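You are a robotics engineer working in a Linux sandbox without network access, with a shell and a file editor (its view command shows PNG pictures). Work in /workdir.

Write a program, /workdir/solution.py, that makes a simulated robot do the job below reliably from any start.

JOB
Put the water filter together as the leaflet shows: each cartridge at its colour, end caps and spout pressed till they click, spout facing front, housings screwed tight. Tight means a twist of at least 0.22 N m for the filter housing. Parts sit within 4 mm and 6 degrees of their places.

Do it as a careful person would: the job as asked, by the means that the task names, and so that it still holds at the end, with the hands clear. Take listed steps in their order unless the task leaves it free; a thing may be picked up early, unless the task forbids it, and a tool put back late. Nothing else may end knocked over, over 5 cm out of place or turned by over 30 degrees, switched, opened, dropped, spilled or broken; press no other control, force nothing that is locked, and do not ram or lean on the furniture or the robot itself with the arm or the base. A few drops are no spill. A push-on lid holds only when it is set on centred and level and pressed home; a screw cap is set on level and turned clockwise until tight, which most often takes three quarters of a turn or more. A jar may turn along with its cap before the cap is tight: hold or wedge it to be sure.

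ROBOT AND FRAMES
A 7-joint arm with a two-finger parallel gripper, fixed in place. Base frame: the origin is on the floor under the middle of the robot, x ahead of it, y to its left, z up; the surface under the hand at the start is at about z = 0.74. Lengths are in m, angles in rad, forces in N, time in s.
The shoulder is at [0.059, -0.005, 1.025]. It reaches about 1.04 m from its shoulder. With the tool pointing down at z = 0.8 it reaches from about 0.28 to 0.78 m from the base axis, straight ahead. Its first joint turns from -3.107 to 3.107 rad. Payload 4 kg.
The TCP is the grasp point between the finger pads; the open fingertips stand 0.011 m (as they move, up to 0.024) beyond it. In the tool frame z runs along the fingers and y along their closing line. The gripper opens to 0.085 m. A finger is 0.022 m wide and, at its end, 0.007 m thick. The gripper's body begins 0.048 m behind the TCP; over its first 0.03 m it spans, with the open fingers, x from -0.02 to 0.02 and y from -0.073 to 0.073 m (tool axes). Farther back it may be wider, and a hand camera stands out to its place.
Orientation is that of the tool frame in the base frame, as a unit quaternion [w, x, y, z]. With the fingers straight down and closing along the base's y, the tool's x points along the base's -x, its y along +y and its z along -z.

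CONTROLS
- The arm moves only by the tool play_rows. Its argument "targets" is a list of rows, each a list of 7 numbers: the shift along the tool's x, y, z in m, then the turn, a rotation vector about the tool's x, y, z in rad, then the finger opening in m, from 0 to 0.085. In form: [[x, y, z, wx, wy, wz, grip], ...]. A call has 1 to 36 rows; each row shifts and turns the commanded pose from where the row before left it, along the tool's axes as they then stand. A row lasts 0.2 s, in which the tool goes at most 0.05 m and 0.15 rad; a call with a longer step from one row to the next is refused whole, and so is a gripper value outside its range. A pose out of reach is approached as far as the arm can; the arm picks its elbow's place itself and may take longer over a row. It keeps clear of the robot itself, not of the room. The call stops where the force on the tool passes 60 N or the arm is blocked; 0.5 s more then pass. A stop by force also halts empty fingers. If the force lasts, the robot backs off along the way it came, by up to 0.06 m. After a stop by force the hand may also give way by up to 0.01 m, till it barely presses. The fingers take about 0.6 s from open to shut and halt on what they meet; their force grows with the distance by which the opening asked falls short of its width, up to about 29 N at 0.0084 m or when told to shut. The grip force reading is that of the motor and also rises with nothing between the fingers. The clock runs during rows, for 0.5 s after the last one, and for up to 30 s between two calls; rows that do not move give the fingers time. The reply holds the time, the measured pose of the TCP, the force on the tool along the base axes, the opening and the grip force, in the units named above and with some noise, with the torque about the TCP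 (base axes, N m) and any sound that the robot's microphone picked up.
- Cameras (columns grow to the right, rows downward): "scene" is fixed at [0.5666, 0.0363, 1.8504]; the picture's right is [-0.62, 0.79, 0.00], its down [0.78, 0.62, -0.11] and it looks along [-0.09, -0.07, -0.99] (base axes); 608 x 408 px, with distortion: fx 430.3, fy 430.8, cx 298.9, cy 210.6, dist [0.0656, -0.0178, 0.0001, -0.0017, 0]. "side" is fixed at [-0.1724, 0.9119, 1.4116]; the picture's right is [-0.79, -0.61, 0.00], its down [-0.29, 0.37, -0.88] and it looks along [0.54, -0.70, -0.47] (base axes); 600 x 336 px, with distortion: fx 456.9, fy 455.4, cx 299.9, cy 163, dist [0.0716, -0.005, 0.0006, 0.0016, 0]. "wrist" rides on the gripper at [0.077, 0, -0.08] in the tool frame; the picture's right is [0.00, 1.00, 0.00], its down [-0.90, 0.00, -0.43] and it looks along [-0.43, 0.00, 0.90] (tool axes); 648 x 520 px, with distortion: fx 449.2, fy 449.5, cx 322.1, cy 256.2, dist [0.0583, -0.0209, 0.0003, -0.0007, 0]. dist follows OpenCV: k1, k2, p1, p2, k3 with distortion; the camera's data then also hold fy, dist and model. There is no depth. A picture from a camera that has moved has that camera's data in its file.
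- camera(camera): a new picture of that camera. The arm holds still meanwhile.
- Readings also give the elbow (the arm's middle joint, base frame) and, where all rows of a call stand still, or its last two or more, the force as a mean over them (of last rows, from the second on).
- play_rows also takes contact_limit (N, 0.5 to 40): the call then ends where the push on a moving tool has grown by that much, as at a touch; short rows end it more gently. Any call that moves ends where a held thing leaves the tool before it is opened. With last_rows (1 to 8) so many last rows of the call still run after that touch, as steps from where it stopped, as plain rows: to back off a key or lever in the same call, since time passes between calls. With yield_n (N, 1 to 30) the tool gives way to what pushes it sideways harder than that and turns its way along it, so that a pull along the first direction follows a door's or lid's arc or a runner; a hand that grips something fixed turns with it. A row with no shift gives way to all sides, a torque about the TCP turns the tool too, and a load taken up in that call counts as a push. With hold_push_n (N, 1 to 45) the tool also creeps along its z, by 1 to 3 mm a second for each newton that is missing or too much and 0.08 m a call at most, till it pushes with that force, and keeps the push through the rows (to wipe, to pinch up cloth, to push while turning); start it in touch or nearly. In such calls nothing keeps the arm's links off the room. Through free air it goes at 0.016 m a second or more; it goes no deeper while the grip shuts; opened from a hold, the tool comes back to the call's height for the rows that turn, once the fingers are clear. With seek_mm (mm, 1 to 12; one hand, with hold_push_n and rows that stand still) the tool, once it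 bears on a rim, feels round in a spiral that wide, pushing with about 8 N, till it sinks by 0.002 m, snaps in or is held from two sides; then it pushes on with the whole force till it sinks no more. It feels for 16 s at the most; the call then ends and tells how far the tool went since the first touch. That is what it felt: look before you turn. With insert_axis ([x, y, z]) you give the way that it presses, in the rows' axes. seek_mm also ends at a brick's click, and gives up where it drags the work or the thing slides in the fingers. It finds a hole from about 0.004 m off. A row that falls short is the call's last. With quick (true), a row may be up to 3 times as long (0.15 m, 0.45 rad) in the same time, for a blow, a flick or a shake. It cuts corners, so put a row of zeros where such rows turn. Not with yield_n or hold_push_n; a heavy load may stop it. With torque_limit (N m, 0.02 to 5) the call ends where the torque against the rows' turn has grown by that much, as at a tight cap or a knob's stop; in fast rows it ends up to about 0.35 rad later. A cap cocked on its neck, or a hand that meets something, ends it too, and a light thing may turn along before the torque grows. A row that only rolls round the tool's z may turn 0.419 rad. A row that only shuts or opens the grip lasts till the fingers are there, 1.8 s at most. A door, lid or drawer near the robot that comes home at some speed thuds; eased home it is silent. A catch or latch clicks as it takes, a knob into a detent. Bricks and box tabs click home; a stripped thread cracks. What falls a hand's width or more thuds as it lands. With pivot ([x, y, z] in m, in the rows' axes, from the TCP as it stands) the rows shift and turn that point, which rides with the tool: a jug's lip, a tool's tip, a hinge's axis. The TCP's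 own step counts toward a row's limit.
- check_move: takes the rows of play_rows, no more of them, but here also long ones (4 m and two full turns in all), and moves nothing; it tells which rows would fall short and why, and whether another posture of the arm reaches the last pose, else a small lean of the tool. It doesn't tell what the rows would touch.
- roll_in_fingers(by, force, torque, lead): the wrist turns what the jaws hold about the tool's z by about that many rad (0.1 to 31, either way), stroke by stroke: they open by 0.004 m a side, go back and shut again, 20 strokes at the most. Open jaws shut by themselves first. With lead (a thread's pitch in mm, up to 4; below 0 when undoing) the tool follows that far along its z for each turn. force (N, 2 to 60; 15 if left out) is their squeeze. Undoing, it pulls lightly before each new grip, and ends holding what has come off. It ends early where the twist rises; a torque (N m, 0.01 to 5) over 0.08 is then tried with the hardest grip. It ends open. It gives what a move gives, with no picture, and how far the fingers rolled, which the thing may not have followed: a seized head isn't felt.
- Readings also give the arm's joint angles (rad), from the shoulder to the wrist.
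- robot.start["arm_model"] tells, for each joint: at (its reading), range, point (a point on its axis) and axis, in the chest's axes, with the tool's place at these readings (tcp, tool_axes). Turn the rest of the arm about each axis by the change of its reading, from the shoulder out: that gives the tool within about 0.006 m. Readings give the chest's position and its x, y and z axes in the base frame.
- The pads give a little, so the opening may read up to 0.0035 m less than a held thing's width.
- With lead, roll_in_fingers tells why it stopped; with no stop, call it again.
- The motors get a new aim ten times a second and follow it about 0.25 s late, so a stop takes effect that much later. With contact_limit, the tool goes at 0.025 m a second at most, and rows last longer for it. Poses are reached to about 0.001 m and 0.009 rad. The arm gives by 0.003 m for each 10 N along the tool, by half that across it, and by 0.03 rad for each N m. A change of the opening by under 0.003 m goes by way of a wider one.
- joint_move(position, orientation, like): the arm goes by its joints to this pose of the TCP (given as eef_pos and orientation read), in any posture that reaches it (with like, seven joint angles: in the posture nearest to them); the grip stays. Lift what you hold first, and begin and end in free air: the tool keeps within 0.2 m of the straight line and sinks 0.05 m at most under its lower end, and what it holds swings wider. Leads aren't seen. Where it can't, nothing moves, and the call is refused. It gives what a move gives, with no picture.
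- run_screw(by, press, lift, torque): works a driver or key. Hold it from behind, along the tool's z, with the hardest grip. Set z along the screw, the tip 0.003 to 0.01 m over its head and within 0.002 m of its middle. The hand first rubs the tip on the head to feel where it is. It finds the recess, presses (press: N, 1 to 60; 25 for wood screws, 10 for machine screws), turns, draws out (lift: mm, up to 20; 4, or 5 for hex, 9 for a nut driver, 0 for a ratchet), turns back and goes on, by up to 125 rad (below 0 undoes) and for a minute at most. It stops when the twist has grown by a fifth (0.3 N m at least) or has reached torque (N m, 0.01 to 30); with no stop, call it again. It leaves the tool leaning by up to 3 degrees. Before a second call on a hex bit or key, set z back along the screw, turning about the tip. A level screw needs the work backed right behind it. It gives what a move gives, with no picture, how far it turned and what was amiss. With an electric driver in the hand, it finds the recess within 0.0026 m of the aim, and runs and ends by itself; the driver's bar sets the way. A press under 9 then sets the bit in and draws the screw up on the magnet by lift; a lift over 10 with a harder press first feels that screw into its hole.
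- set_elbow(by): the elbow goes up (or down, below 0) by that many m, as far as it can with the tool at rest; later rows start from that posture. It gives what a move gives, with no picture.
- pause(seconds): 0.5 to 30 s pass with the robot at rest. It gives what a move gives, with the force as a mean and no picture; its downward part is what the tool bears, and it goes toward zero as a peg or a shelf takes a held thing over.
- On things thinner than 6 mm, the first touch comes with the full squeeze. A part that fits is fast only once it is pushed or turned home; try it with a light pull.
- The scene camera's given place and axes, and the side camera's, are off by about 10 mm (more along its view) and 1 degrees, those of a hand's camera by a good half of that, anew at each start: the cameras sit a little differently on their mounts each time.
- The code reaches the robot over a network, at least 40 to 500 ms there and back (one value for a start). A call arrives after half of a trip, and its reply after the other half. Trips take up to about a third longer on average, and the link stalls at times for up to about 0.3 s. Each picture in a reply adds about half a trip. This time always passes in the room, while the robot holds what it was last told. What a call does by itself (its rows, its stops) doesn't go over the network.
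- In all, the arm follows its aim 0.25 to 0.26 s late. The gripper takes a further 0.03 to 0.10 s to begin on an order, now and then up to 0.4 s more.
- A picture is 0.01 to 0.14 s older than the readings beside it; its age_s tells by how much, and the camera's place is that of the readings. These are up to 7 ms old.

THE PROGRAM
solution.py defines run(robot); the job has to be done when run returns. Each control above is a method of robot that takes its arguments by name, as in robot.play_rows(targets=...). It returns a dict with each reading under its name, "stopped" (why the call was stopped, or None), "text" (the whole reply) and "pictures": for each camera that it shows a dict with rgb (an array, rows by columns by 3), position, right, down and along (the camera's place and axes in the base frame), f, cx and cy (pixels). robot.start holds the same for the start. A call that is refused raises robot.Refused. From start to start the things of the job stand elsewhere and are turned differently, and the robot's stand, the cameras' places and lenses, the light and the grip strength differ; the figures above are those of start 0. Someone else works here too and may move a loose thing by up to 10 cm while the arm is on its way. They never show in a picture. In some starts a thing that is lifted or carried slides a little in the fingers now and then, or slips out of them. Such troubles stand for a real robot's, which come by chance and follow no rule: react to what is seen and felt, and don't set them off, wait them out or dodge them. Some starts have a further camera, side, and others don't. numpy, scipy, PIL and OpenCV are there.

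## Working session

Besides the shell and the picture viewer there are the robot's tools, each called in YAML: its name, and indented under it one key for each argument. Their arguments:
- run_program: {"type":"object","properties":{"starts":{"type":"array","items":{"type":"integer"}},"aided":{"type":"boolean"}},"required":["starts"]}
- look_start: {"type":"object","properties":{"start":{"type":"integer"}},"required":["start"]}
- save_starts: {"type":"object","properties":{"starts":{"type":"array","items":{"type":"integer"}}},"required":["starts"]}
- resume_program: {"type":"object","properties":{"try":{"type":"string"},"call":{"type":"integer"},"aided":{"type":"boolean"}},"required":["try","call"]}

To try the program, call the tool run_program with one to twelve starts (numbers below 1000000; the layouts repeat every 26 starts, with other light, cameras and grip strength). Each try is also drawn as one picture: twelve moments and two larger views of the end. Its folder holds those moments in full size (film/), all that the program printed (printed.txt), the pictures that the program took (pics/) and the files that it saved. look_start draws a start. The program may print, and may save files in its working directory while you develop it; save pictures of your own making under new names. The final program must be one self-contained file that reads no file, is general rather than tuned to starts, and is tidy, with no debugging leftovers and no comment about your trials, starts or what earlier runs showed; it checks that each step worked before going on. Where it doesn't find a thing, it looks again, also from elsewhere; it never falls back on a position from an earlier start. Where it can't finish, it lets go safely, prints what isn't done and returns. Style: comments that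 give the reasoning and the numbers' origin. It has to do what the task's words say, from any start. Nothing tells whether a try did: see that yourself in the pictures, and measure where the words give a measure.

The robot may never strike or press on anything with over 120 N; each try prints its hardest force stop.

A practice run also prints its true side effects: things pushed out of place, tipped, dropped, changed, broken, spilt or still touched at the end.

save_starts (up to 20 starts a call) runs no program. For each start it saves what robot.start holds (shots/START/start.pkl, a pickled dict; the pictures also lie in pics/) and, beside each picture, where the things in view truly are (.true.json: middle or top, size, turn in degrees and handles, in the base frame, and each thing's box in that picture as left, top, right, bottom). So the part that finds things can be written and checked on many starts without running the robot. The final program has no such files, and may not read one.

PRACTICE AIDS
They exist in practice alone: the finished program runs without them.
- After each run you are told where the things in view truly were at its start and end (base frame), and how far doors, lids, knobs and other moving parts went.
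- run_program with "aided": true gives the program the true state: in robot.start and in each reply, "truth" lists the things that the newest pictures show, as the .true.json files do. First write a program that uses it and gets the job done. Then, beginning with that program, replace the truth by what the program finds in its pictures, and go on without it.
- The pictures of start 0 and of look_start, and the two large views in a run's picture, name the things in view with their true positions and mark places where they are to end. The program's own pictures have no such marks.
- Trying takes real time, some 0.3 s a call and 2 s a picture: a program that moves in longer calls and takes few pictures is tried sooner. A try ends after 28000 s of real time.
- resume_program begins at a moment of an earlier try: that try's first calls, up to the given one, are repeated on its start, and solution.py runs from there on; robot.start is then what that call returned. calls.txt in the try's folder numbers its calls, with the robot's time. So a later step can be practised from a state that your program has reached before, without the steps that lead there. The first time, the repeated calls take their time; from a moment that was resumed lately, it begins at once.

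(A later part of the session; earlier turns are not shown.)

```bash
cd /workdir; cat src/f_*.py
```

```text
# ---------------------------------------------------------------- what stands where

GOOD_FIT = 0.45         # a part in its place has over half of its visible outline on edges
TRUE_WORTH = 1.15       # search score and fit add up to 1.3 or more for a true part, and to under 1 for shadows and the like
CHROME_BONUS = 0.33     # the rims of chrome mirror the table, so that its scores are this much lower
NEEDED = {GASKET: 3, CAP: 3, HOUSING: 3, SPOUT: 1, **{kind: 1 for kind in CARTRIDGES.values()}}


@dataclass(eq=False)
class Part:
    kind: Kind
    pose: np.ndarray
    state: str = "loose"        # or "held", or "fitted"

    @property
    def upright(self):
        # A cap is too short to show its lean well.
        return lean(self.pose) < (20 if self.kind is CAP else 10) * DEG

    @property
    def centre(self):
        return carry(self.pose, middle(self.kind))


class Bench:
    """The places of the base, the parts and the other things, as last seen."""

    def __init__(self):
        self.base = self.leaflet = self.block = self.rest = None
        self.parts = []
        self.walls = []
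        self.bare = []          # spots that showed nothing but table
        self.lost = {}          # for each kind, where one was last before it went missing

    @property
    def table(self):
        return TABLE if self.base is None else self.base[2, 3] - PLATE_THICK

    def loose(self, kind=None):
        return [p for p in self.parts if p.state == "loose" and kind in (None, p.kind)]

    def missing(self, kind):
        return NEEDED[kind] - sum(p.kind is kind for p in self.parts)

    def forget(self, part):
        self.parts.remove(part)
        self.lost[part.kind] = part.centre

    def middle(self):
        return carry(self.base, [sum(PLATE_X) / 2, 0, 0])

    def socket(self, colour):
        return self.base @ pose([SOCKET_X[colour], 0, 0])

    def port(self):
        """Where the spout belongs: its bow points to the labelled front."""
        return self.base @ pose([PORT_X, 0, PORT_HEIGHT], rot_z(-np.pi / 2))

    def spout_seat(self, yaw=0.0):
        """The spout in the port, turned from the front. At the end of the arm's reach it leans inwards, within the peg's play."""
        port = self.port() @ pose(axes=rot_z(yaw))
        out = (port[:3, 3] - SHOULDER) * [1, 1, 0]
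        tip = 3 * DEG * ramp(np.linalg.norm(out), 0.65, 0.69) * unit(np.cross(out, UP))
        return turned(port, -UP * PEG_LENGTH / 2, port[:3, :3].T @ tip)

    def off_front(self, frame):
        return wrap(heading(frame[:, 0]) - heading(self.port()[:, 0]))

    def seat(self, kind, colour):
        """Where a round part belongs: a housing ends up on its gasket."""
        return raised(self.socket(colour), {CAP: CARTRIDGE_BODY, HOUSING: GASKET.height}.get(kind, 0))

    def in_seat(self, part, colour):
        """A cap that has not clicked, or a housing that is not screwed on, stands up to 12 mm high."""
        seat, spare = self.seat(part.kind, colour), 0.012 if part.kind in (CAP, HOUSING) else 0.003
        belongs = part.kind in (GASKET, CARTRIDGES[colour], CAP, HOUSING)
        return belongs and part.upright and apart(part.pose, seat) < 0.004 and -0.003 < part.pose[2, 3] - seat[2, 3] < spare

    def fitted(self, kind, colour):
        return next((p for p in self.parts if p.kind is kind and p.state == "fitted" and apart(p.pose, self.socket(colour)) < 0.01), None)

    def in_port(self, part):
        return part.kind is SPOUT and part.upright and apart(part.pose, self.port()) < 0.01

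    def resting(self, frame):
        """How the spout comes to stand, unlatched, in the hole under this frame."""
        in_port = apart(frame, self.port()) < 0.01
        hole = raised(self.port(), 0.0015) if in_port else raised(self.block, BLOCK_HEIGHT)
        return pose(hole[:3, 3], rot_z(heading(frame[:, 0])) @ rot([0, LEAN_IN_PORT if in_port else LEAN_IN_BLOCK, 0]))

    def sheet(self):
        return box(self.leaflet @ pose(axes=rot([0, np.arctan2(SHEET_BACK, SHEET_HEIGHT), 0])), (-0.005, 0.02),
                   (-SHEET_HALF - 0.005, SHEET_HALF + 0.005), (0, np.hypot(SHEET_BACK, SHEET_HEIGHT) + 0.005))

    def top(self):
        return box(pose([0, 0, self.table]), (-2, 2), (-2, 2), (-1, 0), floor=True)

    def plate(self):
        return box(self.base, PLATE_X, PLATE_Y, (-PLATE_THICK, 0), floor=True)

    def necks(self):
        return [post(self.socket(colour), NECK_RADIUS, 0, NECK_HEIGHT, floor=True) for colour in SOCKET_X]

    def board(self):
        x, y = REST_HALF
        return box(self.rest, (-x, x), (-y, y), (0, REST_BOARD), floor=True)

    def solids(self, without=(), spare=0.0):
        """Everything to keep clear of; loose parts are widened by spare."""
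        solids = [self.top(), *self.walls]
        if self.base is not None:
            solids += [self.plate(), *self.necks(), post(self.port(), PORT_RADIUS, -PORT_HEIGHT, 0, floor=True)]
        if self.leaflet is not None:
            solids += [self.sheet(), box(self.leaflet, (SHEET_BACK, SHEET_FOOT), (-SHEET_HALF, SHEET_HALF), (0, SHEET_HEIGHT))]
        if self.block is not None:
            solids.append(box(self.block, BLOCK_X, BLOCK_Y, (0, BLOCK_HEIGHT), floor=True))
        if self.rest is not None:
            solids.append(self.board())
            solids += [box(self.rest @ pose([i * REST_PITCH, 0, 0]), (-RAILS_HALF, RAILS_HALF), (-REST_HALF[1], REST_HALF[1]),
                           (0, REST_HEIGHT), floor=True) for i in (-1, 0, 1)]
        for part in self.parts:
            if part not in without and part.state != "held":
                for solid in part_solids(part.kind, part.pose):
                    solid.half[:2] += spare if part.state == "loose" else 0
                    solids.append(solid)
        return solids

    def bodies(self, parts):
        return [solid.corners() for part in parts for solid in part_solids(part.kind, part.pose)]

    def blockers(self, views, place, colour, without=()):
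        """The bodies that would spoil an outline at this place: those before it, and those of its colour."""
        def spoils(part):
            before = any(np.linalg.norm(part.centre - v.place) < np.linalg.norm(place - v.place) for v in views)
            return before or part.kind.colour == colour or part.state == "held"

        return self.bodies([part for part in self.parts if part not in without and spoils(part)])

    # The base

    def fit_base(self, views, start, spread, reach, mount=None):
        empty = all(p.state == "loose" for p in self.parts)
        return fit_outlines(views, base_pieces(empty), start, [spread, spread, spread if mount is not None else 0, 0, 0, 5 * spread],
                            reach, blockers=self.bodies(self.parts), mount=mount)

    def move_base(self, base):
        """The base stands loose on the table; what is on it goes along."""
        for part in self.parts:
            if part.state == "fitted" or self.in_port(part):
                part.pose = base @ inverse(self.base) @ part.pose
        self.base = base

    def check_base(self, views):
        """Tells whether the base is still in its place. One picture errs by 0.5 mm, so only more counts as a shift."""
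        if all(view.camera[2, 2] > -0.5 for view in views):
            return True         # at so flat an angle the necks hide its edges
        fit = self.fit_base(views, self.base, 0.002, 0.004)
        if fit.quality > 0.75 and np.dot(separation(fit.pose, self.base), [1, 0.1]) > 0.0012:
            self.move_base(fit.pose)
        return fit.quality > 0.6 or fit.seen < 0.1

    def find_base(self, views):
        """Its outline fits either way round, so both are tried: the labels and sockets decide."""
        (score, rough), = search(views, base_probes(), self.table + PLATE_THICK, np.arange(0, 360, 3) * DEG)
        view = min(views, key=lambda v: np.linalg.norm(v.project(rough[:3, 3]) - v.centre))
        fits = [self.fit_base([view], start, 0.01, 0.008) for start in (rough, rough @ pose([sum(PLATE_X), 0, 0], rot_z(np.pi)))]
        best = max(fits, key=lambda fit: fit.quality)
        return best.pose if score > 0.5 and best.quality > GOOD_FIT else None

    # The other things. In the search a true pattern scores about twice as much as the best look-alike.

    def covers(self):
        """What hides the table, or could be taken for a part on it."""
        return [solid.corners() for solid in [self.plate()] + ([] if self.leaflet is None else [self.sheet()])]

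    def find_walls(self, views):
        """A wall may stand as near as 0.08 m beyond an end of the table. The one behind it is out of reach."""
        ends = [search(views, table_end_probes(), self.table, (yaw,), ((0.4, 0.7), ys))[0] for yaw, ys in ((0, (0.45, 0.9)), (np.pi, (-0.9, -0.45)))]
        self.walls = [box(end, (-1, 1), (0.06, 0.5), (-1, 1)) for score, end in ends if score > 0.75]

    def find_leaflet(self, views):
        (score, place), = search(views, leaflet_probes(), self.table, np.arange(-60, 61, 3) * DEG, blockers=[self.plate().corners()])
        if score > 0.6:
            self.leaflet = place

    def find_rest(self, views):
        (score, place), = search(views, rest_probes(), self.table, np.arange(0, 180, 2) * DEG, blockers=self.covers())
        if score > 0.4:
            self.rest = place

    def fit_block(self, views, start, spread):
        blockers = self.blockers(views, start[:3, 3], "pale", without=self.loose(SPOUT))
        return fit_outlines(views, BLOCK_PIECES, start, [spread, spread, 0, 0, 0, 15 * spread], spread, blockers=blockers)

    def find_block(self, views, with_spout=True):
        """The spout is first found by the block that it stands in, whose edges show far better than chrome."""
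        probes = block_probes() + [(colour, weight, points + UP * BLOCK_HEIGHT) for colour, weight, points in spout_probes()]
        found = search(views, probes, self.table, np.arange(0, 360, 4) * DEG, blockers=self.covers(), count=3, gap=0.1)
        fits = [(score, self.fit_block(views, rough, 0.008)) for score, rough in found]
        score, fit = max(fits, key=lambda entry: entry[0] + 2 * entry[1].quality)
        if score > 0.8 and fit.quality > GOOD_FIT:
            self.block = fit.pose
            self.parts += [Part(SPOUT, self.resting(self.block))] * with_spout

    def holes(self):
        return [self.port()] + ([] if self.block is None else [raised(self.block, BLOCK_HEIGHT)])

    def find_in_hole(self, views, hole):
        """Add the spout if close pictures show it standing in this hole: it then scores 0.6 or more, else under 0.3."""
        score, frame = max(((bow_score(views, frame), frame) for yaw in np.arange(0, 360, 3) * DEG
                            for frame in [self.resting(hole @ pose(axes=rot_z(yaw)))]), key=lambda entry: entry[0])
        if score > 0.42:
            self.parts.append(Part(SPOUT, frame))

    def fit_in_place(self, views, part, spread, rise=0.0):
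        """Fit a part that may have shifted but keeps its attitude."""
        blockers = self.blockers(views, part.centre, part.kind.colour, [part])
        return fit_outlines(views, part_pieces(part.kind, not part.upright), part.pose, [spread, spread, rise, 0, 0, 0], spread, blockers=blockers)

    def has_room(self, part):
        """No two parts are in the same place."""
        return all(np.linalg.norm(part.centre - p.centre) > 0.025 for p in self.parts if p.kind is part.kind and p.state != "held")

    def find_standing(self, views, kind):
        """Add the missing parts of a kind that stand on the table, or lie on the gaskets' rest."""
        found = []
        for level in (0, REST_HEIGHT) if kind is GASKET and self.rest is not None else (0,):
            for score, rough in search(views, part_probes(kind), self.table + level, blockers=self.covers(), count=self.missing(kind) + 3):
                on_rest = self.rest is not None and self.board().distance(np.r_[rough[:2, 3], self.table]) < 0.005
                if on_rest == bool(level):
                    fit = self.fit_in_place(views, Part(kind, rough), 0.006)
                    found.append((score + fit.quality, fit.pose))
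        for worth, place in sorted(found, key=lambda entry: -entry[0]):
            if worth > TRUE_WORTH and self.missing(kind) and all(apart(place, p.pose) > 0.8 * (kind.radius + p.kind.radius) for p in self.parts):
                self.parts.append(Part(kind, place))

    def find_bare(self, views):
        """Spots in easy reach with 0.1 m of plain table all round."""
        around = rings([(0.02, 0), (0.06, 0), (0.1, 0)], 12)
        spots = [np.r_[SHOULDER[:2], self.table] + rot_z(a) @ [out, 0, 0]
                 for a in np.arange(-55, 56, 5) * DEG for out in np.arange(0.44, 0.69, 0.04)]
        masks = [view.clear() for view in views]

        def wood_share(spot):
            pixels = [view.project(spot + around)[None] for view in views]
            return np.max([sample(v.colour("wood"), p) * sample(m, p) for v, m, p in zip(views, masks, pixels)], 0).mean()

        self.bare = [spot for spot in spots if wood_share(spot) > 0.85] or self.bare

    def free_spots(self, part, count):
        """The roomiest bare spots, best those that are near the part and at mid reach."""
        solids = self.solids([part])[1:]
        ranked = sorted(self.bare, key=lambda spot: 0.1 * np.linalg.norm((spot - part.centre)[:2])
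                        + 0.3 * abs(np.linalg.norm((spot - SHOULDER)[:2]) - 0.56) - min(0.15, *(s.distance(spot) for s in solids)))
        spots = []
        for spot in ranked:
            if len(spots) < count and min(s.distance(spot) for s in solids) > 0.07 and all(np.linalg.norm(spot - other) > 0.1 for other in spots):
                spots.append(spot)
        return spots

    def take_stock(self, views):
        """Find everything as it is laid out at first; tells whether every part is accounted for."""
        self.parts = []
        self.find_leaflet(views)
        self.find_rest(views)
        self.find_bare(views)
        for kind in NEEDED:
            self.find_block(views) if kind is SPOUT else self.find_standing(views, kind)
        return not any(self.missing(kind) for kind in NEEDED)

    def refit(self, part, views):
        """Fit a loose part near where it was last seen; gives the fit, and corrects the part's place if that is good."""
        if self.in_port(part):
            return self.fit_base(views, self.base, 0.002, 0.004)
        if part.kind is SPOUT and part.upright:
            fit = self.fit_block(views, self.block, 0.005)
            if fit.quality > GOOD_FIT:
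                part.pose, self.block = fit.pose @ inverse(self.block) @ part.pose, fit.pose
            return fit
        fit = self.fit_in_place(views, part, 0.005)
        # A leaning part was fitted in three close pictures, which one picture can't better by less than 3 mm.
        if fit.quality > GOOD_FIT and (part.upright or apart(fit.pose, part.pose) > 0.003):
            part.pose = fit.pose
        # Seen end on, it also shows less of its outline.
        fit.quality += CHROME_BONUS if part.kind is SPOUT else 0.15 * (not part.upright)
        return fit

    # Parts that have fallen or been moved

    def mark_cream(self, views):
        """Before the white base, the white cartridge shows only by its hue, which is warmer by 0.06 or more."""
        off_base = [view.clear([self.plate().corners(), *(solid.corners() for solid in self.necks())]) for view in views]
        hues = np.concatenate([view.colour("warmth")[(view.colour("white") > 0.9) & (off == 0)] for view, off in zip(views, off_base)])
        for view, off in zip(views, off_base):
            warmer = cv2.GaussianBlur(view.colour("warmth"), (0, 0), 1.5) - (np.percentile(hues, 35) if len(hues) else 0)
            view.maps["cream"] = view.colour("white") * np.maximum(off, ramp(warmer, 0.02, 0.06)).astype(np.float32)

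    def sightings(self, views, kind, nearby):
        """The likeliest places of a missing part, standing or lying, on the table or on the base."""
        self.mark_cream(views)
        attitudes = [(90, 90), (90, 270)] if kind is SPOUT else [(0,), (55 if kind is GASKET else 90,)]
        area = square(self.lost[kind], 0.3) if nearby and kind in self.lost else WHOLE_TABLE
        blockers = self.covers()[1:] + self.bodies(p for p in self.parts if p.kind.colour == kind.colour or kind.colour in ("white", "black", "chrome"))
        blockers += self.plate_edges() * (kind is SPOUT)
        places = []
        for score, frame in search_tumbled(views, kind, self.table + np.array([0, PLATE_THICK / 2, PLATE_THICK]), attitudes, area, blockers, 3):
            part = Part(kind, frame)
            if score > 0.25 and self.has_room(part) and all(np.linalg.norm(part.centre - place) > 0.06 for place in places):
                places.append(part.centre)
        # Chrome on white and white on white hardly show from afar, so the spot where a part was lost gets a look in any case.
        return places[:3] + ([np.r_[self.lost[kind][:2], self.table + 0.02]] if nearby and kind in self.lost else [])

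    def plate_edges(self):
        """They look like thin streaks of chrome."""
        corners = np.array([(PLATE_X[i], PLATE_Y[j]) for i, j in ((0, 0), (1, 0), (1, 1), (0, 1))])
        return [carry(self.base, [[*a, z], [*b, z], [*b, z]]) for a, b in zip(corners, np.roll(corners, 1, 0)) for z in (-0.001, 0.001 - PLATE_THICK)]

    def lies_flat(self, spout_frame):
        return abs(carry(spout_frame, spout_line(0.02))[:, 2] - self.table).max() < 0.025

    def fit_tumbled(self, views, kind, start, blockers):
        """Chrome tells its height badly, but a spout that lies on the table has only one: on its collar and its bow."""
        if kind is not SPOUT or not self.lies_flat(start):
            fit = fit_outlines(views, part_pieces(kind, True), start, [0.006] * 3 + [0.2, 0.2, 0.2 * (kind is SPOUT)], 0.006,
                               start[:3, :3], blockers, pivot=middle(kind))
            if kind is not SPOUT or not self.lies_flat(fit.pose):
                return fit
            start = fit.pose
        flat = tumbled_probes(SPOUT, 92, 90 if start[2, 1] > 0 else 270)[1]
        start = pose(np.r_[carry(start, middle(SPOUT))[:2], self.table], rot_z(heading(start[:, 2]))) @ flat
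        return fit_outlines(views, part_pieces(SPOUT), start, [0.004, 0.004, 0, 0, 0, 0.05], 0.004, blockers=blockers, pivot=middle(SPOUT))

    def identify(self, views, kind, place):
        """Add the part that close pictures show near this place, whichever way it lies; tells whether there is one."""
        self.mark_cream(views)
        if kind is SPOUT:
            attitudes = [(pitch, side + roll) for pitch in (70, 90, 110) for side in (90, 270) for roll in (-40, -20, 0, 20, 40)]
            attitudes += [(65, roll) for roll in (-25, 0, 25)]      # propped on its peg and its nozzle
        else:
            attitudes = [(pitch,) for pitch in (0, 25, 50, 70, 90)]
        levels = np.arange(0, 0.05, 0.008).tolist() + [PLATE_THICK + CARTRIDGE_BODY] * (kind is CAP)
        area, blockers = square(place, 0.11 if kind is SPOUT else 0.07), self.blockers(views, place, kind.colour)
        floors, starts, found = [self.top(), self.plate()], [], []
        for score, frame in search_tumbled(views, kind, self.table + np.array(levels), attitudes, area, blockers + self.plate_edges() * (kind is SPOUT)):
            if len(starts) < 5 and all(np.dot(separation(frame, other), [1, 0.02]) > 0.008 for _, other in starts):
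                starts.append((score, frame))
        for score, frame in starts:
            # The search can't tell one end of a round part from the other; the outlines can.
            for start in [frame] if kind in (GASKET, SPOUT) else [frame, turned(frame, middle(kind), [np.pi, 0, 0])]:
                fit = self.fit_tumbled(views, kind, start, blockers)
                worth = score + fit.quality + CHROME_BONUS * (kind is SPOUT)
                # Most things come to rest standing or lying flat. On chrome, a streak is easily taken for the outline.
                rank = score + 0.3 * fit.quality if kind is SPOUT else fit.quality + 0.3 * score
                rank += 0.05 * (abs(np.sin(2 * lean(fit.pose))) < 0.2) + (0.3 * band_score(views, fit.pose) if kind is HOUSING else 0)
                sunk = -min(solid.distance(carry(fit.pose, skin(kind))).min() for solid in floors)
                if worth > TRUE_WORTH and sunk < 0.005 and self.has_room(Part(kind, fit.pose)):
                    found.append((rank, fit.pose))
        if not found:
            return False
        part = Part(kind, max(found, key=lambda entry: entry[0])[1])
        if kind is GASKET and lean(part.pose) > np.pi / 2:
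            part.pose = turned(part.pose, middle(kind), [np.pi, 0, 0])
        if part.upright:
            part.pose = pose(part.centre - middle(kind))
            part.pose = self.fit_in_place(views, part, 0.002, 0.002).pose
            part.pose = raised(part.pose, max(0, self.table - part.pose[2, 3]))
        if any(self.in_seat(part, colour) for colour in SOCKET_X):
            part.state = "fitted"
        self.parts.append(part)
        return True
```

```bash
cd /workdir; cat src/g_*.py src/i_*.py; cat build.sh; cat dev.py exp.py exp_drop.py
```

```text
# ---------------------------------------------------------------- getting about, and finding everything

MOVED_BY_OTHERS = 0.1
SLIDE = 0.025           # room under a carried part, should it slide down in the fingers


class Finder:
    """Takes the hand round the table and keeps the bench up to date."""

    def __init__(self, robot):
        self.arm, self.bench = Arm(robot), Bench()
        self.part = None                # what the fingers hold,
        self.grip = None                # and how
        self.surveyed = False           # the camera is calibrated, and the table has been looked over
        self.fresh = True               # nothing has been handled since all things were last seen

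    @property
    def held(self):
        """The held part's pose in the tool frame."""
        return inverse(self.grip.tool)

    def travel(self, goal, spare=0.0, descend=True):
        arm, bench = self.arm, self.bench
        points = hand_skin(arm.opening)
        if self.part:
            points = np.vstack([hand_skin(self.grip.width), carry(self.held, skin(self.part.kind))])
        for last_try in (False, True):
            a, b = route(arm.ordered, goal, points, bench.solids(), bench.solids(spare=spare), SLIDE if self.part else 0)
            arm.move(a)
            arm.move(b, path=swing)
            arm.raise_elbow()
            if last_try or not arm.twisted:
                break
            arm.untwist()
        if descend:
            arm.move(goal)

    def look(self):
        view = self.arm.look()
        if self.part:
            self.part.pose = view.tool @ self.held
        return view

    def look_at(self, point, distance, yaw, tilt, aside=0.0):
        """A picture from as near this viewpoint as the arm can get with room to spare."""
        solids = self.bench.solids(spare=0.03)
        options = [(abs(y - yaw) + 2 * abs(t - tilt) + 6 * (d - distance), camera_pose(point, d, y, t, aside))
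                   for d in distance + np.arange(0, 0.3, 0.04) for y in yaw + np.arange(-60, 61, 15) * DEG
                   for t in tilt + np.arange(-40, 51, 10) * DEG]
        for _, tool in sorted(options, key=lambda option: option[0]):
            if strain(tool) < 0.8 and posture(tool)[1] > 0.45 and clearances([tool], hand_skin(OPEN), solids)[0] > 0.03:
                self.travel(tool, MOVED_BY_OTHERS)
                return self.look()
        raise Trouble("there is no place to look from")

    def overview(self, bearings, out=0.6):
        """Pictures straight down from 0.59 m over the table: each spans 0.85 by 0.68 m."""
        views = []
        for around in bearings:
            tool = within_reach(overview_pose(around * DEG, out))
            if clearances([tool], hand_skin(OPEN), self.bench.walls)[0] > 0.03:
                self.travel(tool)
                views.append(self.look())
        return views

    def wider_overview(self):
        """From other places, and out to the table's edges."""
        return self.overview([60, 20, -20, -60], 0.42) + self.overview([-45, -15, 15, 45], 0.72)

    def set_out(self):
        arm, bench = self.arm, self.bench
        arm.untwist()
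        views = self.overview([0])
        arm.wood = views[0].wood
        views += self.overview([-35, 35])
        bench.find_walls(views)
        bench.base = bench.find_base(views)
        if bench.base is None:
            views += self.wider_overview()
            bench.base = bench.find_base(views)
        if bench.base is None:
            raise Trouble("the base was not found")
        # Only these two stand high enough to be in the way of the calibration.
        bench.find_leaflet(views)
        bench.find_block(views)
        self.calibrate(views)
        if not bench.take_stock(views):
            bench.take_stock(views + self.wider_overview())
        self.surveyed = True

    def calibrate(self, overviews):
        """The camera sits some 7 mm and 0.6 degrees off its nominal seat; views of the base from all round tell how."""
        arm, bench = self.arm, self.bench
        views = [self.look_at(bench.middle(), distance, yaw * DEG, tilt * DEG)
                 for distance, yaw, tilt in ((0.3, 75, 20), (0.3, 0, 45), (0.24, 0, 5), (0.3, -75, 20))]
        fit = bench.fit_base(views + overviews[:1], bench.base, 0.01, 0.015, mount=arm.mount)
        if fit.quality < 0.75:
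            raise Trouble("the camera could not be calibrated on the base")
        arm.mount, bench.base = fit.mount, fit.pose
        for view in overviews:
            view.set_mount(arm.mount)

    def look_round(self):
        """Something is not as it was: go up, see what is still in its place, and hunt for the rest."""
        arm, bench = self.arm, self.bench
        arm.opening = arm.opening if self.part else OPEN
        views = self.overview([-35, 0, 35] if bearing(arm.tool[:3, 3]) < 0 else [35, 0, -35])
        if not bench.check_base(views):
            base = bench.find_base(views)
            if base is None:
                raise Trouble("the base was not found again")
            bench.move_base(base)
            bench.check_base([self.look_at(bench.middle(), 0.4, yaw * DEG, 20 * DEG) for yaw in (-60, 60)])
        bench.find_leaflet(views)
        bench.find_rest(views)
        bench.find_bare(views)
        for part in bench.loose():
            fit = bench.refit(part, views)
            if fit.quality < GOOD_FIT and fit.seen > 0:
                bench.forget(part)
        if bench.missing(SPOUT):
            bench.find_block(views, with_spout=False)
            for hole in sorted(bench.holes(), key=lambda hole: np.linalg.norm(hole[:3, 3] - bench.lost.get(SPOUT, 0))):
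                if bench.missing(SPOUT):
                    bench.find_in_hole(self.close_views(carry(hole, UP * 0.1)), hole)
        if not self.hunt(views, True):
            self.hunt(views + self.wider_overview(), False)
        self.fresh = True

    def hunt(self, views, nearby):
        """Look closely at whatever might be a missing part; tells whether all are found."""
        bench = self.bench
        for kind in NEEDED:
            for place in bench.sightings(views, kind, nearby) if bench.missing(kind) else ():
                if bench.missing(kind):
                    with suppress(Trouble):
                        bench.identify(self.close_views(place), kind, place)
        return not any(bench.missing(kind) for kind in NEEDED)

    def close_views(self, place):
        """Three close pictures, some 40 degrees apart, give a part's pose however it lies."""
        return [self.look_at(place, 0.3, 0, tilt * DEG, aside) for tilt, aside in ((5, 0.11), (40, 0), (5, -0.11))]

    def look_before_reaching(self, target):
        """Correct a part's place from a new picture, and make sure that those round it have not moved."""
        bench, view = self.bench, self.look()
        for part in bench.loose():
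            if part is target or not self.fresh and apart(part.pose, target.pose) < 2 * MOVED_BY_OTHERS:
                before = part.pose
                fit = bench.refit(part, [view])
                if fit.seen > 0.15 and fit.quality < GOOD_FIT if part is target else fit.seen > 0.6 and fit.quality < 0.3:
                    bench.forget(part)
                    raise Trouble(f"the {part.kind.name} is not where it was")
                # Seen at the picture's edge, a neighbour is placed less well than it was.
                if part is not target and part.kind is not SPOUT:
                    part.pose = before


# ---------------------------------------------------------------- the leaflet's steps

TIGHT = 0.35            # N m: well over the 0.22 asked for, and under the 0.5 at which the base begins to slide
TRIES = 12


class Job(Handler):
    """Each step can be taken up again after trouble: it first looks up whether its part is already in its seat."""

    def bring(self, kind, seats, lift):
        if self.part is None:
            self.pick(kind, seats, lift)
        return self.line_up(seats, lift)

    def confirm(self, part, seat):
        """Make sure from a picture, and if need be from two more, that a released part sits in its seat."""
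        bench, part.pose = self.bench, seat
        for more in ((), (-50, 50)):
            views = [self.look_at(part.centre, 0.25, yaw * DEG, 10 * DEG) for yaw in more] or [self.look()]
            fit = bench.fit_in_place(views, part, 0.003, rise=0.002)
            if fit.quality > GOOD_FIT and apart(fit.pose, seat) < 0.003 and abs(fit.pose[2, 3] - seat[2, 3]) < 0.003:
                part.pose = raised(fit.pose, seat[2, 3] - fit.pose[2, 3])
                return
        bench.forget(part)
        raise Trouble(f"the {part.kind.name} does not sit in its place")

    def fit_gasket(self, colour):
        bench = self.bench
        if bench.fitted(GASKET, colour):
            return
        # The fingertips reach 5 mm or more under the ring, so it is let go some way over the plate, though well down on the neck.
        frame = self.bring(GASKET, any_way_round(raised(bench.socket(colour), 0.008)), NECK_HEIGHT + 0.008)

        def on_neck(height):
            """A ring that catches on the rim tips in the fingers with next to no force, so a picture has to tell."""
            if height < 0.005:
                self.check_hold(self.look())
            return height < 0.005 and lean(self.part.pose) < 8 * DEG and self.part.pose[2, 3] < frame[2, 3] + 0.0055

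        self.lower(frame, NECK_HEIGHT - 0.008, on_neck)
        self.confirm(self.let_go(bench.socket(colour), "fitted"), bench.socket(colour))

    def fit_cartridge(self, colour):
        if self.bench.fitted(CARTRIDGES[colour], colour):
            return
        frame = self.bring(CARTRIDGES[colour], any_way_round(self.bench.socket(colour)), NECK_HEIGHT + 0.012)
        self.lower(frame, NECK_HEIGHT, lambda height: height < 0.008)
        self.confirm(self.let_go(frame, "fitted"), self.bench.socket(colour))

    def press_till_click(self, before):
        """A snap takes about 4 N; a part that stays silent gets 10 N. Tells whether there is a click more than before."""
        for force in (4, 10):
            if self.arm.clicks == before:
                self.arm.feel(raised(self.arm.ordered, -0.012), force)
        return self.arm.clicks > before

    def press_home(self, frame, entry):
        before = self.arm.clicks
        self.lower(frame, entry, lambda height: self.arm.clicks > before or height < entry - 0.0035 and self.press_till_click(before))

    def fit_cap(self, colour):
        bench, entry = self.bench, NIPPLE[-1][1] - CARTRIDGE_BODY
        frame, cap = raised(bench.fitted(CARTRIDGES[colour], colour).pose, CARTRIDGE_BODY), bench.fitted(CAP, colour)
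        if cap is None:
            frame = self.bring(CAP, any_way_round(frame), entry + 0.012)
            if tip_level(self.grip.tool, self.grip.width) > 0.0007:
                self.press_home(frame, entry)
            else:
                # It has slid up in the fingers, which would land on the cartridge before it clicks.
                self.lower(frame, entry, lambda height: height < entry - 0.002)
                cap = self.let_go(raised(frame, 0.001), "fitted")
        if cap:
            # It may have clicked already, so it is taken anew and pressed with several times the force that takes.
            cap.state = "loose"
            self.take(cap, self.choose_grip(cap, self.upright_options(cap, any_way_round(frame)), 0.01)[0])
            self.arm.feel(raised(self.arm.ordered, -0.02), 15)
        self.confirm(self.let_go(frame, "fitted"), frame)

    def fit_housing(self, colour):
        bench = self.bench
        if not bench.fitted(HOUSING, colour):
            # It goes down over the capped cartridge and 4 mm over the neck, where the thread begins.
            entry = CARTRIDGE_BODY + CAP.height - THREAD_START
            frame = self.bring(HOUSING, any_way_round(raised(bench.socket(colour), THREAD_START)), entry + 0.01)
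            self.lower(frame, entry, lambda height: height < (NECK_HEIGHT - THREAD_START) / 2)
            self.let_go(frame, "fitted")
        self.screw_tight(bench.fitted(HOUSING, colour), colour)

    def screw_tight(self, housing, colour):
        """Take the housing anew, upright and on its axis, and turn it down till the twist has twice stopped the wrist."""
        arm, bench = self.arm, self.bench
        socket = bench.socket(colour)
        standing = pose(np.r_[socket[:2, 3], housing.pose[2, 3]])
        # The strokes roll the last joint down by up to 2.7 rad, so they begin a little above its middle.
        grip = top_grip(HOUSING, bearing(socket[:3, 3]) + 0.5, 0, 0)
        arm.opening = grip.opening
        self.travel(backed_off(HOUSING, standing, standing @ grip.tool, grip.width))
        if arm.feel(standing @ grip.tool, 4):
            raise Trouble("the fingers met something on the way to the housing")
        # From its first touch the thread takes 3 turns; a stop with next to no turn before it confirms the one before.
        for _ in range(6):
            stopped = arm.call("roll_in_fingers", by=10, force=20, torque=TIGHT, lead=THREAD_PITCH * 1000)
            arm.aim, arm.opening = arm.reading, min(arm.width, OPEN)
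            tight = bool(stopped) and "torque asked" in stopped and arm.reply["fingers rolled"] < 0.2
            if tight:
                break
            arm.wind_wrist(0.3)
        housing.pose = bench.seat(HOUSING, colour)
        arm.move(backed_off(HOUSING, standing, arm.ordered, grip.width), 0.015)
        arm.wind_wrist(np.clip(arm.joints[6], -1, 1))
        if not tight:
            raise Trouble("the housing did not come tight")
        bench.check_base([self.look()])
        self.confirm(housing, bench.seat(HOUSING, colour))

    def fit_spout(self):
        """Once it has clicked the spout won't turn, but before that it can rest in the port.

        Where no grip serves both at the block and facing front, it is set there facing another way, taken anew and turned.
        """
        bench = self.bench
        for _ in range(5):
            spout = next((part for part in bench.parts if part.kind is SPOUT), None)
            if spout is None:
                raise Trouble("no spout was found")
            if spout.state == "fitted":
                if abs(bench.off_front(spout.pose)) > 6 * DEG:
                    raise Trouble(f"the spout has clicked in {bench.off_front(spout.pose) / DEG:.0f} degrees off the front")
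                return
            self.turn_in_port(spout) if spout.state == "loose" and bench.in_port(spout) else self.carry_to_port(spout)
        raise Trouble("the spout could not be turned to the front")

    def faces_front(self, frame):
        return abs(self.bench.off_front(frame)) < 2 * DEG

    def carry_to_port(self, spout):
        """Bring the spout to the port, and press it home if it faces front there."""
        seats = [(0, self.bench.spout_seat())] + self.spout_rests(spout)
        if self.part is None:
            self.pick(SPOUT, seats, SPOUT_LIFT)
        if self.part:
            frame = self.line_up(seats, SPOUT_LIFT)
            if not self.faces_front(frame):
                return self.rest_spout(frame)
            self.press_home(frame, PEG_LENGTH)
            self.let_go(self.arm.tool @ self.held, "fitted")

    def turn_in_port(self, spout):
        """Turn the spout as far as one grip reaches, and press it home if it then faces front."""
        arm = self.arm
        grip, stages = self.choose_grip(spout, self.turning_options(spout), 0)
        self.take(spout, grip)
        if arm.follow([frame @ self.grip.tool for _, frame in stages]):
            raise Trouble("the spout could not be turned in the port")
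        self.check_width()
        if not self.faces_front(stages[-1][1]):
            self.let_go(self.bench.resting(stages[-1][1]), "loose")
        elif self.press_till_click(arm.clicks):
            self.let_go(arm.tool @ self.held, "fitted")
        else:
            raise Trouble("the spout did not click")

    def recover(self):
        """A part that is still held is put down, so that it gets a new grip; then everything is looked over."""
        self.stand_clear()
        if self.part:
            with suppress(Trouble):
                self.put_down()
            self.stand_clear()
        if self.surveyed:
            self.look_round()

    def attempt(self, name, step, *arguments):
        """Carry out a step, and take it up again after any trouble; tells whether it is done."""
        for tried in range(TRIES):
            try:
                if tried:
                    self.recover()
                step(*arguments)
                print(f"done: {name}")
                return True
            except Exception as trouble:        # whatever it is, the arm has to be left in a safe state
                print(f"{name}: {trouble}")
        return False

    def finish(self):
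        for action in (self.stand_clear, lambda: self.part and self.put_down(), self.stand_clear):
            try:
                action()
            except Exception as trouble:
                print(f"on leaving: {trouble}")


def run(robot):
    job = Job(robot)
    steps = [("finding the parts", job.set_out)]
    for name, step in (("gasket", job.fit_gasket), ("cartridge", job.fit_cartridge), ("end cap", job.fit_cap), ("housing", job.fit_housing)):
        steps += [(f"{name} at the {colour} label", step, colour) for colour in SOCKET_X]
    steps.append(("spout", job.fit_spout))
    while steps and job.attempt(*steps[0]):
        steps.pop(0)
    job.finish()
    print("NOT done: " + ", ".join(step[0] for step in steps) if steps else "the filter is assembled")
#!/bin/bash
# build.sh [dev file]: lib.py = program; solution.py = program + optional dev tail
cd /workdir; cat src/[a-y]_*.py > lib.py; cp lib.py solution.py; [ -n "$1" ] && cat "$@" >> solution.py; python3 -c "import solution"


# ======== dev
import pickle, re, time, sys, os
_LOG=open('log.txt','w'); _FITS=[]; _VIEWS=[]
def log(*a): _LOG.write(' '.join(map(str,a))+'\n'); _LOG.flush()
def mm(v): return np.round(np.asarray(v)*1000,1).tolist()
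class Rec:
    def __init__(s,r,n0=0): s.r=r; s.start=r.start; s.Refused=r.Refused; s.n=n0; s.t=r.start.get('time_s',0)
    def __getattr__(s,name):
        def f(**k):
            o=getattr(s.r,name)(**k); s.n+=1
            fr=sys._getframe(1); ch=[]
            while fr and len(ch)<7:
                if fr.f_code.co_name not in('call','follow','_f','_l','run','f','<module>','<listcomp>'): ch.append(fr.f_code.co_name)
                if fr.f_code.co_name=='run': break
                fr=fr.f_back
            ch='<'.join(ch[:3])
            if name=='camera': log('#%d camera %s'%(s.n,ch)); return o
            s.t=o['time_s']
            ex=[l for l in o['text'].split('\n') if not l.startswith(('chest','elbow','joints allow','time_s','eef_pos','orientation','force:','moment:','width','gripper_force','joint angles'))]
            kk={a:(len(b) if a=='targets' else b) for a,b in k.items() if a not in('like','orientation','position')}
            log('#%d %.1f %s %s %s p=%s F=%s M=%s w=%.1f/%.0f j=%s %s'%(s.n,s.t,name if name!='play_rows' else '',ch,list(kk.items()) if len(kk)>1 or name!='play_rows' else kk['targets'],mm(o['eef_pos']),o['force'],o['moment'],o['width']*1000,o['gripper_force'],np.round(o['joint angles'],1).tolist(),' | '.join(ex)))
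            return o
        return f
_REC=[None]; _QUIET=[0]
_follow=Arm.follow
def _f(self,poses,**o):
    r=_follow(self,poses,**o); d=inverse(self.aim)@self.reading
    log('   off',mm((self.reading-self.aim)[:3,3]),mm(rotvec(d[:3,:3]))); return r
Arm.follow=_f
_look=Arm.look
def _l(self):
    v=_look(self); v.n=_REC[0].n; _VIEWS.append((v.n,v.opening,v.wood,self.mount)); log('   bias',mm(self.bias[:3,3]),mm(rotvec(self.bias[:3,:3]))); return v
Arm.look=_l
_fit=fit_outlines
def fit_outlines(views,pieces,start,spread,reach=0.005,axes=np.eye(3),blockers=(),mount=None,pivot=(0,0,0)):
    f=_fit(views,pieces,start,spread,reach,axes,blockers,mount,pivot)
    fr=sys._getframe(1); who=[]
    while fr and len(who)<2:
        if not fr.f_code.co_name.startswith('<'): who.append(fr.f_code.co_name)
        fr=fr.f_back
    if 'find_standing' not in who and not (_QUIET[0]):
        log('   fit %d %s %s q=%.2f seen=%.2f at=%s d=%s r=%s'%(len(_FITS),'<'.join(who),pieces[0][0],f.quality,f.seen,mm(f.pose[:3,3]),mm(axes.T@(f.pose-start)[:3,3]),np.round(axes.T@rotvec(f.pose[:3,:3]@start[:3,:3].T)/DEG,2).tolist()), mm(f.mount) if mount is not None else '')
        _FITS.append(dict(views=[v.n for v in views],pieces=[tuple(p) for p in pieces],start=start,spread=spread,reach=reach,axes=axes,blockers=blockers,pivot=pivot,fit=f.pose))
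    return f
def _quiet(cls,name,show):
    f=getattr(cls,name)
    def _q(s,*a):
        _QUIET[0]+=1; t0=time.process_time()
        try: r=f(s,*a)
        finally: _QUIET[0]-=1
        log('   %s'%name,show(s,a,r),'(%.1fs)'%(time.process_time()-t0)); return r
    setattr(cls,name,_q)
def _pp(p): return '%s %s %s L%.0f'%(p.kind.name,p.state,mm(p.centre),lean(p.pose)/DEG)
_quiet(Handler,'check_hold',lambda s,a,r:'%s %s held=%s L%.1f'%(s.part.kind.name,r,mm(s.held[:3,3]),lean(s.part.pose)/DEG))
_quiet(Handler,'swung_spout',lambda s,a,r:np.round(rotvec((inverse(s.part.pose)@r)[:3,:3])/DEG,1))
_quiet(Bench,'identify',lambda s,a,r:'%s near %s: %s'%(a[1].name,mm(a[2]),r and _pp(s.parts[-1])))
_quiet(Bench,'sightings',lambda s,a,r:'%s %s'%(a[1].name,[mm(p) for p in r]))
_quiet(Handler,'choose_grip',lambda s,a,r:'%s grip=%s tilt=%.0f w=%.0f'%(_pp(a[0]),mm(r[0].tool[:3,3]),np.arccos(-r[0].tool[2,2])/DEG,r[0].width*1000))
_KINDS={k.name:k for k in (GASKET,CAP,HOUSING,SPOUT,*CARTRIDGES.values())}
class _P(pickle.Pickler):
    def persistent_id(s,o):
        if isinstance(o,Kind): return o.name
        if isinstance(o,Rec): return 'robot'
        if isinstance(o,type) and o.__name__ in('Job','Handler','Finder','Arm','Bench','Part','Solid','View','Fit','Grip','Piece'): return 'cls:'+o.__name__
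class _U(pickle.Unpickler):
    def persistent_load(s,i): return _REC[0] if i=='robot' else globals()[i[4:]] if i.startswith('cls:') else _KINDS[i]
def save(job,tag):
    r=job.arm.reply; job.arm.reply=None
    with open('ck_%d.pkl'%_REC[0].n,'wb') as f: _P(f).dump(job)
    job.arm.reply=r; log('=== checkpoint',tag,'call',_REC[0].n); dump()
def dump(): pickle.dump((_VIEWS,_FITS),open('fits.pkl','wb'))
def restore(robot,path):
    rec=_REC[0]=Rec(robot,int(re.search(r'ck_(\d+)',path).group(1)))
    job=_U(open(path,'rb')).load(); job.arm.reply=robot.start
    for k,v in dict(failed=[],grip=None,surveyed=True).items(): job.__dict__.setdefault(k,v)
    job.bench.__dict__.setdefault('walls',[]); job.bench.__dict__.setdefault('bare',[]); job.bench.__dict__.setdefault('lost',{})
    if 'eef_pos' not in robot.start: job.arm.reply=rec.play_rows(targets=[[0,0,0,0,0,0,float(job.arm.opening)]])
    return job
_run=run; _attempt=Job.attempt; _print=print
def print(*a):
    log('>>>',*a); e=sys.exc_info()[1]
    if e is not None and not isinstance(e,Trouble):
        import traceback; t=traceback.format_exc(); log(t); _print('CRASH',[l[-90:] for l in t.split('\n') if 'File' in l][-2:])
    if not a[0].startswith('done'): _print('#%d'%_REC[0].n,*a)
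def _att(self,name,step,*a):
    r=_attempt(self,name,step,*a); save(self,name); return r
Job.attempt=_att
_lr=Finder.look_round
def _look_round(self):
    if 'truth' in self.arm.reply:
        o=_REC[0].camera(camera='scene'); log('TRUTH',[(t['name'],t['centre'],t['tilt'],t['yaw']) for t in o['truth']])
    save(self,'look round'); _lr(self); log('STOCK',[_pp(p) for p in self.bench.parts]); save(self,'looked round')
Finder.look_round=_look_round
TRIES=5
def run(robot):
    _REC[0]=Rec(robot)
    try: _run(_REC[0])
    except Exception:
        import traceback; t=traceback.format_exc(); log(t); _print('CRASH',[l[:110] for l in t.split('\n') if 'File' in l or 'Error' in l][-4:])
    finally: dump()
# drop injection: the fingers open for a moment at a random row early in the carry, once a step
import random
_INJ=dict(rows=None,done=set(),step=None,rng=None); DROP_P=dict(gasket=.5,cartridge=.6,cap=.6,housing=.5,spout=1)
_get=Rec.__getattr__
def _inj(s,name):
    f=_get(s,name)
    if name!='play_rows': return f
    def _f(**k):
        rows=k['targets']
        if _INJ['rows'] is None or len(k)>1 or rows[0][6]!=0: return f(**k)
        if _INJ['rows']>=len(rows): _INJ['rows']-=len(rows); return f(**k)
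        n=_INJ['rows']; _INJ['rows']=None; rows=[list(r) for r in rows[:n+2]]
        for r in rows[n:]: r[6]=min(.085,_INJ['w']+.008)
        f(targets=rows); o=f(targets=[[0]*7]); o['stopped']='INJECTED drop'; return o
    return _f
Rec.__getattr__=_inj
_pick=Handler.pick
def _pk(self,kind,seats,lift):
    _pick(self,kind,seats,lift)
    if _INJ['rng'] is None: _INJ['rng']=random.Random(int(self.bench.base[0,3]*1000)//10+SEED)
    if _INJ['step'] not in _INJ['done'] and self.part:
        _INJ['done'].add(_INJ['step'])
        if _INJ['rng'].random()<DROP_P[kind.name.split()[-1]]: _INJ['rows']=_INJ['rng'].randint(1,30); _INJ['w']=self.arm.width
Handler.pick=_pk
_att0=Job.attempt
def _att1(self,name,step,*a):
    _INJ['step']=name; _INJ['rows']=None; return _att0(self,name,step,*a)
Job.attempt=_att1
_pr0=print
def print(*a):
    if 'INJECTED' in a[0]: log('>>>',*a)
    else: _pr0(*a)
SEED=2
```

```bash
cd /workdir; cat lg.sh; ls runs | tail -12; grep -n "refused" runs/028_15/log.txt | head -3 | cut -c1-400
```

```text
#!/bin/bash
# lg.sh run from to [width]
awk -v a=$2 -v b=$3 '/^#/{n=substr($1,2)+0} n>=a&&n<=b' runs/$1*/log.txt | grep -v "^   bias\| camera " | sed "s/ j=\[[^]]*\]//; s/ mean force:/ mF/; s/('targets', //; s/, /,/g; s/the force on the tool changed by.*as the tool got/TOUCH/" | cut -c1-${4:-700} | awk '/^   off/{printf " OFF %s",$2;next}{printf "\n%s",$0}'; echo
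027_start21
027_start24
027_start5
027_start8
028_start10
028_start13
028_start14
028_start15
028_start17
028_start20
028_start24
028_start5grep: runs/028_15/log.txt: No such file or directory
```

```bash
cd /workdir; n=$(grep -n "refused" runs/028_start15/log.txt | head -1 | cut -d: -f1); sed -n "$((n-26)),$((n+10))p" runs/028_start15/log.txt | grep -v "^   off\|^   bias" | cut -c1-420
```

```text
#437 1029.3  hold_still<look<look 1 p=[544.7, -78.8, 796.0] F=[0.0, 0.5, -0.3] M=[0.01, 0.0, 0.01] w=23.2/0 j=[-0.1, 0.7, 0.2, 2.3, -2.6, 0.6, -0.3] mean force: [0.04, -0.11, 0.25]
#438 camera look<look<look_before_reaching
   fit 103 fit_in_place<refit chrome q=0.22 seen=1.00 at=[644.9, -78.1, 750.8] d=[0.4, 0.4, 0.0] r=[0.0, 0.0, 0.0] 
#439 1032.6  feel<take<pick [('targets', 13), ('contact_limit', 4)] p=[567.5, -78.6, 766.0] F=[0.1, 0.2, 0.2] M=[0.02, 0.01, 0.0] w=23.2/0 j=[-0.1, 0.8, 0.2, 2.3, -2.7, 0.6, -0.3] 
#440 1033.6  hold_still<set_fingers<grasp 1 p=[567.5, -78.7, 766.2] F=[0.4, 1.3, -1.0] M=[0.02, 0.0, 0.03] w=14.3/0 j=[-0.1, 0.8, 0.2, 2.3, -2.7, 0.6, -0.3] mean force: [0.2, 0.31, -0.03]
#441 1034.5  hold_still<set_fingers<grasp 1 p=[567.6, -78.7, 766.2] F=[-1.1, -0.4, 0.8] M=[-0.01, -0.01, -0.01] w=8.8/29 j=[-0.1, 0.8, 0.2, 2.3, -2.7, 0.6, -0.3] mean force: [0.16, -0.1, 0.15]
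#442 1035.3  hold_still<look<look 1 p=[567.6, -78.7, 766.2] F=[0.5, -0.6, -0.2] M=[-0.02, 0.07, 0.0] w=8.8/29 j=[-0.1, 0.8, 0.2, 2.3, -2.7, 0.6, -0.3] mean force: [0.27, -0.17, 0.05]
#443 camera look<look<grasp
#444 1036.9  move<pick<_pk 5 p=[567.4, -79.4, 785.9] F=[-0.1, -0.7, 0.0] M=[0.02, 0.02, -0.01] w=8.8/29 j=[-0.1, 0.7, 0.2, 2.3, -2.6, 0.5, -0.3] 
#445 1041.1  move<travel<sound_spout 16 p=[565.9, -79.6, 981.2] F=[0.3, -0.2, -0.6] M=[0.01, 0.04, 0.02] w=8.8/29 j=[-0.9, 0.3, -0.9, 2.0, -2.5, -0.3, -0.4] 
#446 1048.8  move<travel<sound_spout 36 p=[641.6, 241.6, 982.1] F=[0.3, 0.1, -1.5] M=[0.03, 0.0, -0.02] w=8.8/29 j=[0.6, 1.1, -0.6, 0.8, -1.8, -1.9, 1.1] 
#447 1049.7  move<travel<sound_spout 1 p=[642.6, 242.3, 981.7] F=[-0.6, -0.4, 0.1] M=[0.0, 0.0, -0.02] w=8.8/29 j=[0.6, 1.1, -0.6, 0.8, -1.8, -1.9, 1.1] 
#448 1051.1 set_elbow raise_elbow<travel<sound_spout [('by', 0.2)] p=[641.7, 242.8, 981.4] F=[0.3, 0.0, -0.8] M=[-0.02, 0.03, 0.0] w=8.8/29 j=[0.7, 1.1, -0.3, 0.8, -2.0, -1.8, 1.1] out of reach, approached as far as the arm can: row 1
#449 1053.1  move<untwist<travel 7 p=[641.2, 242.6, 1120.3] F=[1.4, 0.2, -0.3] M=[0.01, 0.0, 0.01] w=8.8/29 j=[0.7, 1.0, -0.3, 0.4, -1.9, -2.0, 1.5] 
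>>> spout: joint_move was refused: it found no way there; nothing moved
#450 1055.1  feel<stand_clear<recover [('targets', 7), ('contact_limit', 5)] p=[641.4, 243.2, 1140.4] F=[-0.9, 0.1, -0.7] M=[0.02, 0.01, 0.01] w=8.8/28 j=[0.8, 1.1, -0.2, 0.2, -1.9, -2.0, 1.6] 
#451 1056.0  move<stand_clear<recover 2 p=[631.8, 233.3, 1150.3] F=[0.1, 0.4, -1.0] M=[0.01, 0.0, -0.04] w=8.8/30 j=[0.7, 1.0, -0.3, 0.4, -1.9, -2.0, 1.5] 
#452 1057.0  move<untwist<stand_clear 2 p=[622.0, 224.5, 1169.7] F=[0.5, -0.3, -1.5] M=[0.03, 0.02, 0.0] w=8.8/29 j=[0.7, 0.9, -0.3, 0.4, -1.9, -2.0, 1.5] 
>>> spout: joint_move was refused: it found no way there; nothing moved
#453 1059.0  feel<stand_clear<recover [('targets', 7), ('contact_limit', 5)] p=[622.0, 224.6, 1190.1] F=[-0.7, 0.0, -1.3] M=[-0.03, -0.02, 0.02] w=8.8/28 j=[0.8, 1.0, -0.1, 0.3, -2.0, -2.1, 1.7] 
#454 1060.0  move<stand_clear<recover 2 p=[605.3, 207.7, 1201.7] F=[-0.7, -0.3, -0.1] M=[0.03, 0.01, 0.03] w=8.8/29 j=[0.7, 0.8, -0.2, 0.5, -2.0, -2.0, 1.6] 
```

```bash
cd /workdir; grep -n ">>>\|TRUTH\|choose_grip\|identify" runs/028_start13/log.txt | sed -n '/spout/,$p' | grep -i spout | sed 's/TRUTH.*\(..spout[^)]*)\).*/TRUTH \1/' | cut -c1-260 | tail -32
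```

```text
333:TRUTH ('spout block', [0.537, -0.427, 0.752], 0, -89.0)
606:   choose_grip spout loose [534.3, -437.7, 832.6] L2 grip=[17.0, 0.0, 147.8] tilt=0 w=9 (0.1s)
666:>>> spout: a move was stopped: INJECTED drop
672:TRUTH ('spout block', [0.538, -0.428, 0.752], 0, -89.0)
760:   identify spout near [357.6, -75.8, 749.5]: spout loose [348.7, -69.9, 748.1] L92 (8.7s)
763:   choose_grip spout loose [348.7, -69.9, 748.1] L92 grip=[-0.0, -18.7, 67.1] tilt=105 w=9 (0.7s)
780:>>> spout: the spout is not where it was
786:TRUTH ('spout block', [0.538, -0.428, 0.752], 0, -89.0)
881:   identify spout near [356.7, -73.9, 749.5]: spout loose [349.5, -71.1, 748.1] L92 (9.9s)
884:   choose_grip spout loose [349.5, -71.1, 748.1] L92 grip=[-0.0, -18.2, 45.1] tilt=105 w=9 (0.7s)
948:   identify spout near [420.4, -252.4, 757.5]: spout loose [426.0, -249.0, 748.1] L92 (9.4s)
949:   choose_grip spout loose [426.0, -249.0, 748.1] L92 grip=[0.0, -18.8, 75.9] tilt=55 w=9 (0.0s)
1149:>>> spout: the spout did not go in
1184:   identify spout near [420.4, -252.4, 757.5]: spout loose [419.3, -252.6, 748.1] L92 (9.7s)
1190:TRUTH ('spout block', [0.538, -0.428, 0.752], 0, -89.0)
1220:   choose_grip spout loose [419.3, -252.6, 748.1] L92 grip=[0.0, -18.8, 75.9] tilt=55 w=9 (0.0s)
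1419:>>> spout: the spout did not go in
1454:   identify spout near [420.4, -252.4, 757.5]: spout loose [420.8, -252.7, 748.1] L92 (7.8s)
1460:TRUTH ('spout block', [0.538, -0.428, 0.752], 0, -89.0)
1490:   choose_grip spout loose [420.8, -252.7, 748.1] L92 grip=[0.0, -18.8, 75.9] tilt=55 w=9 (0.0s)
1689:>>> spout: the spout did not go in
1725:   identify spout near [420.4, -252.4, 757.5]: spout loose [420.9, -250.4, 748.1] L92 (8.1s)
1731:TRUTH ('spout block', [0.538, -0.428, 0.752], 0, -89.0)
```

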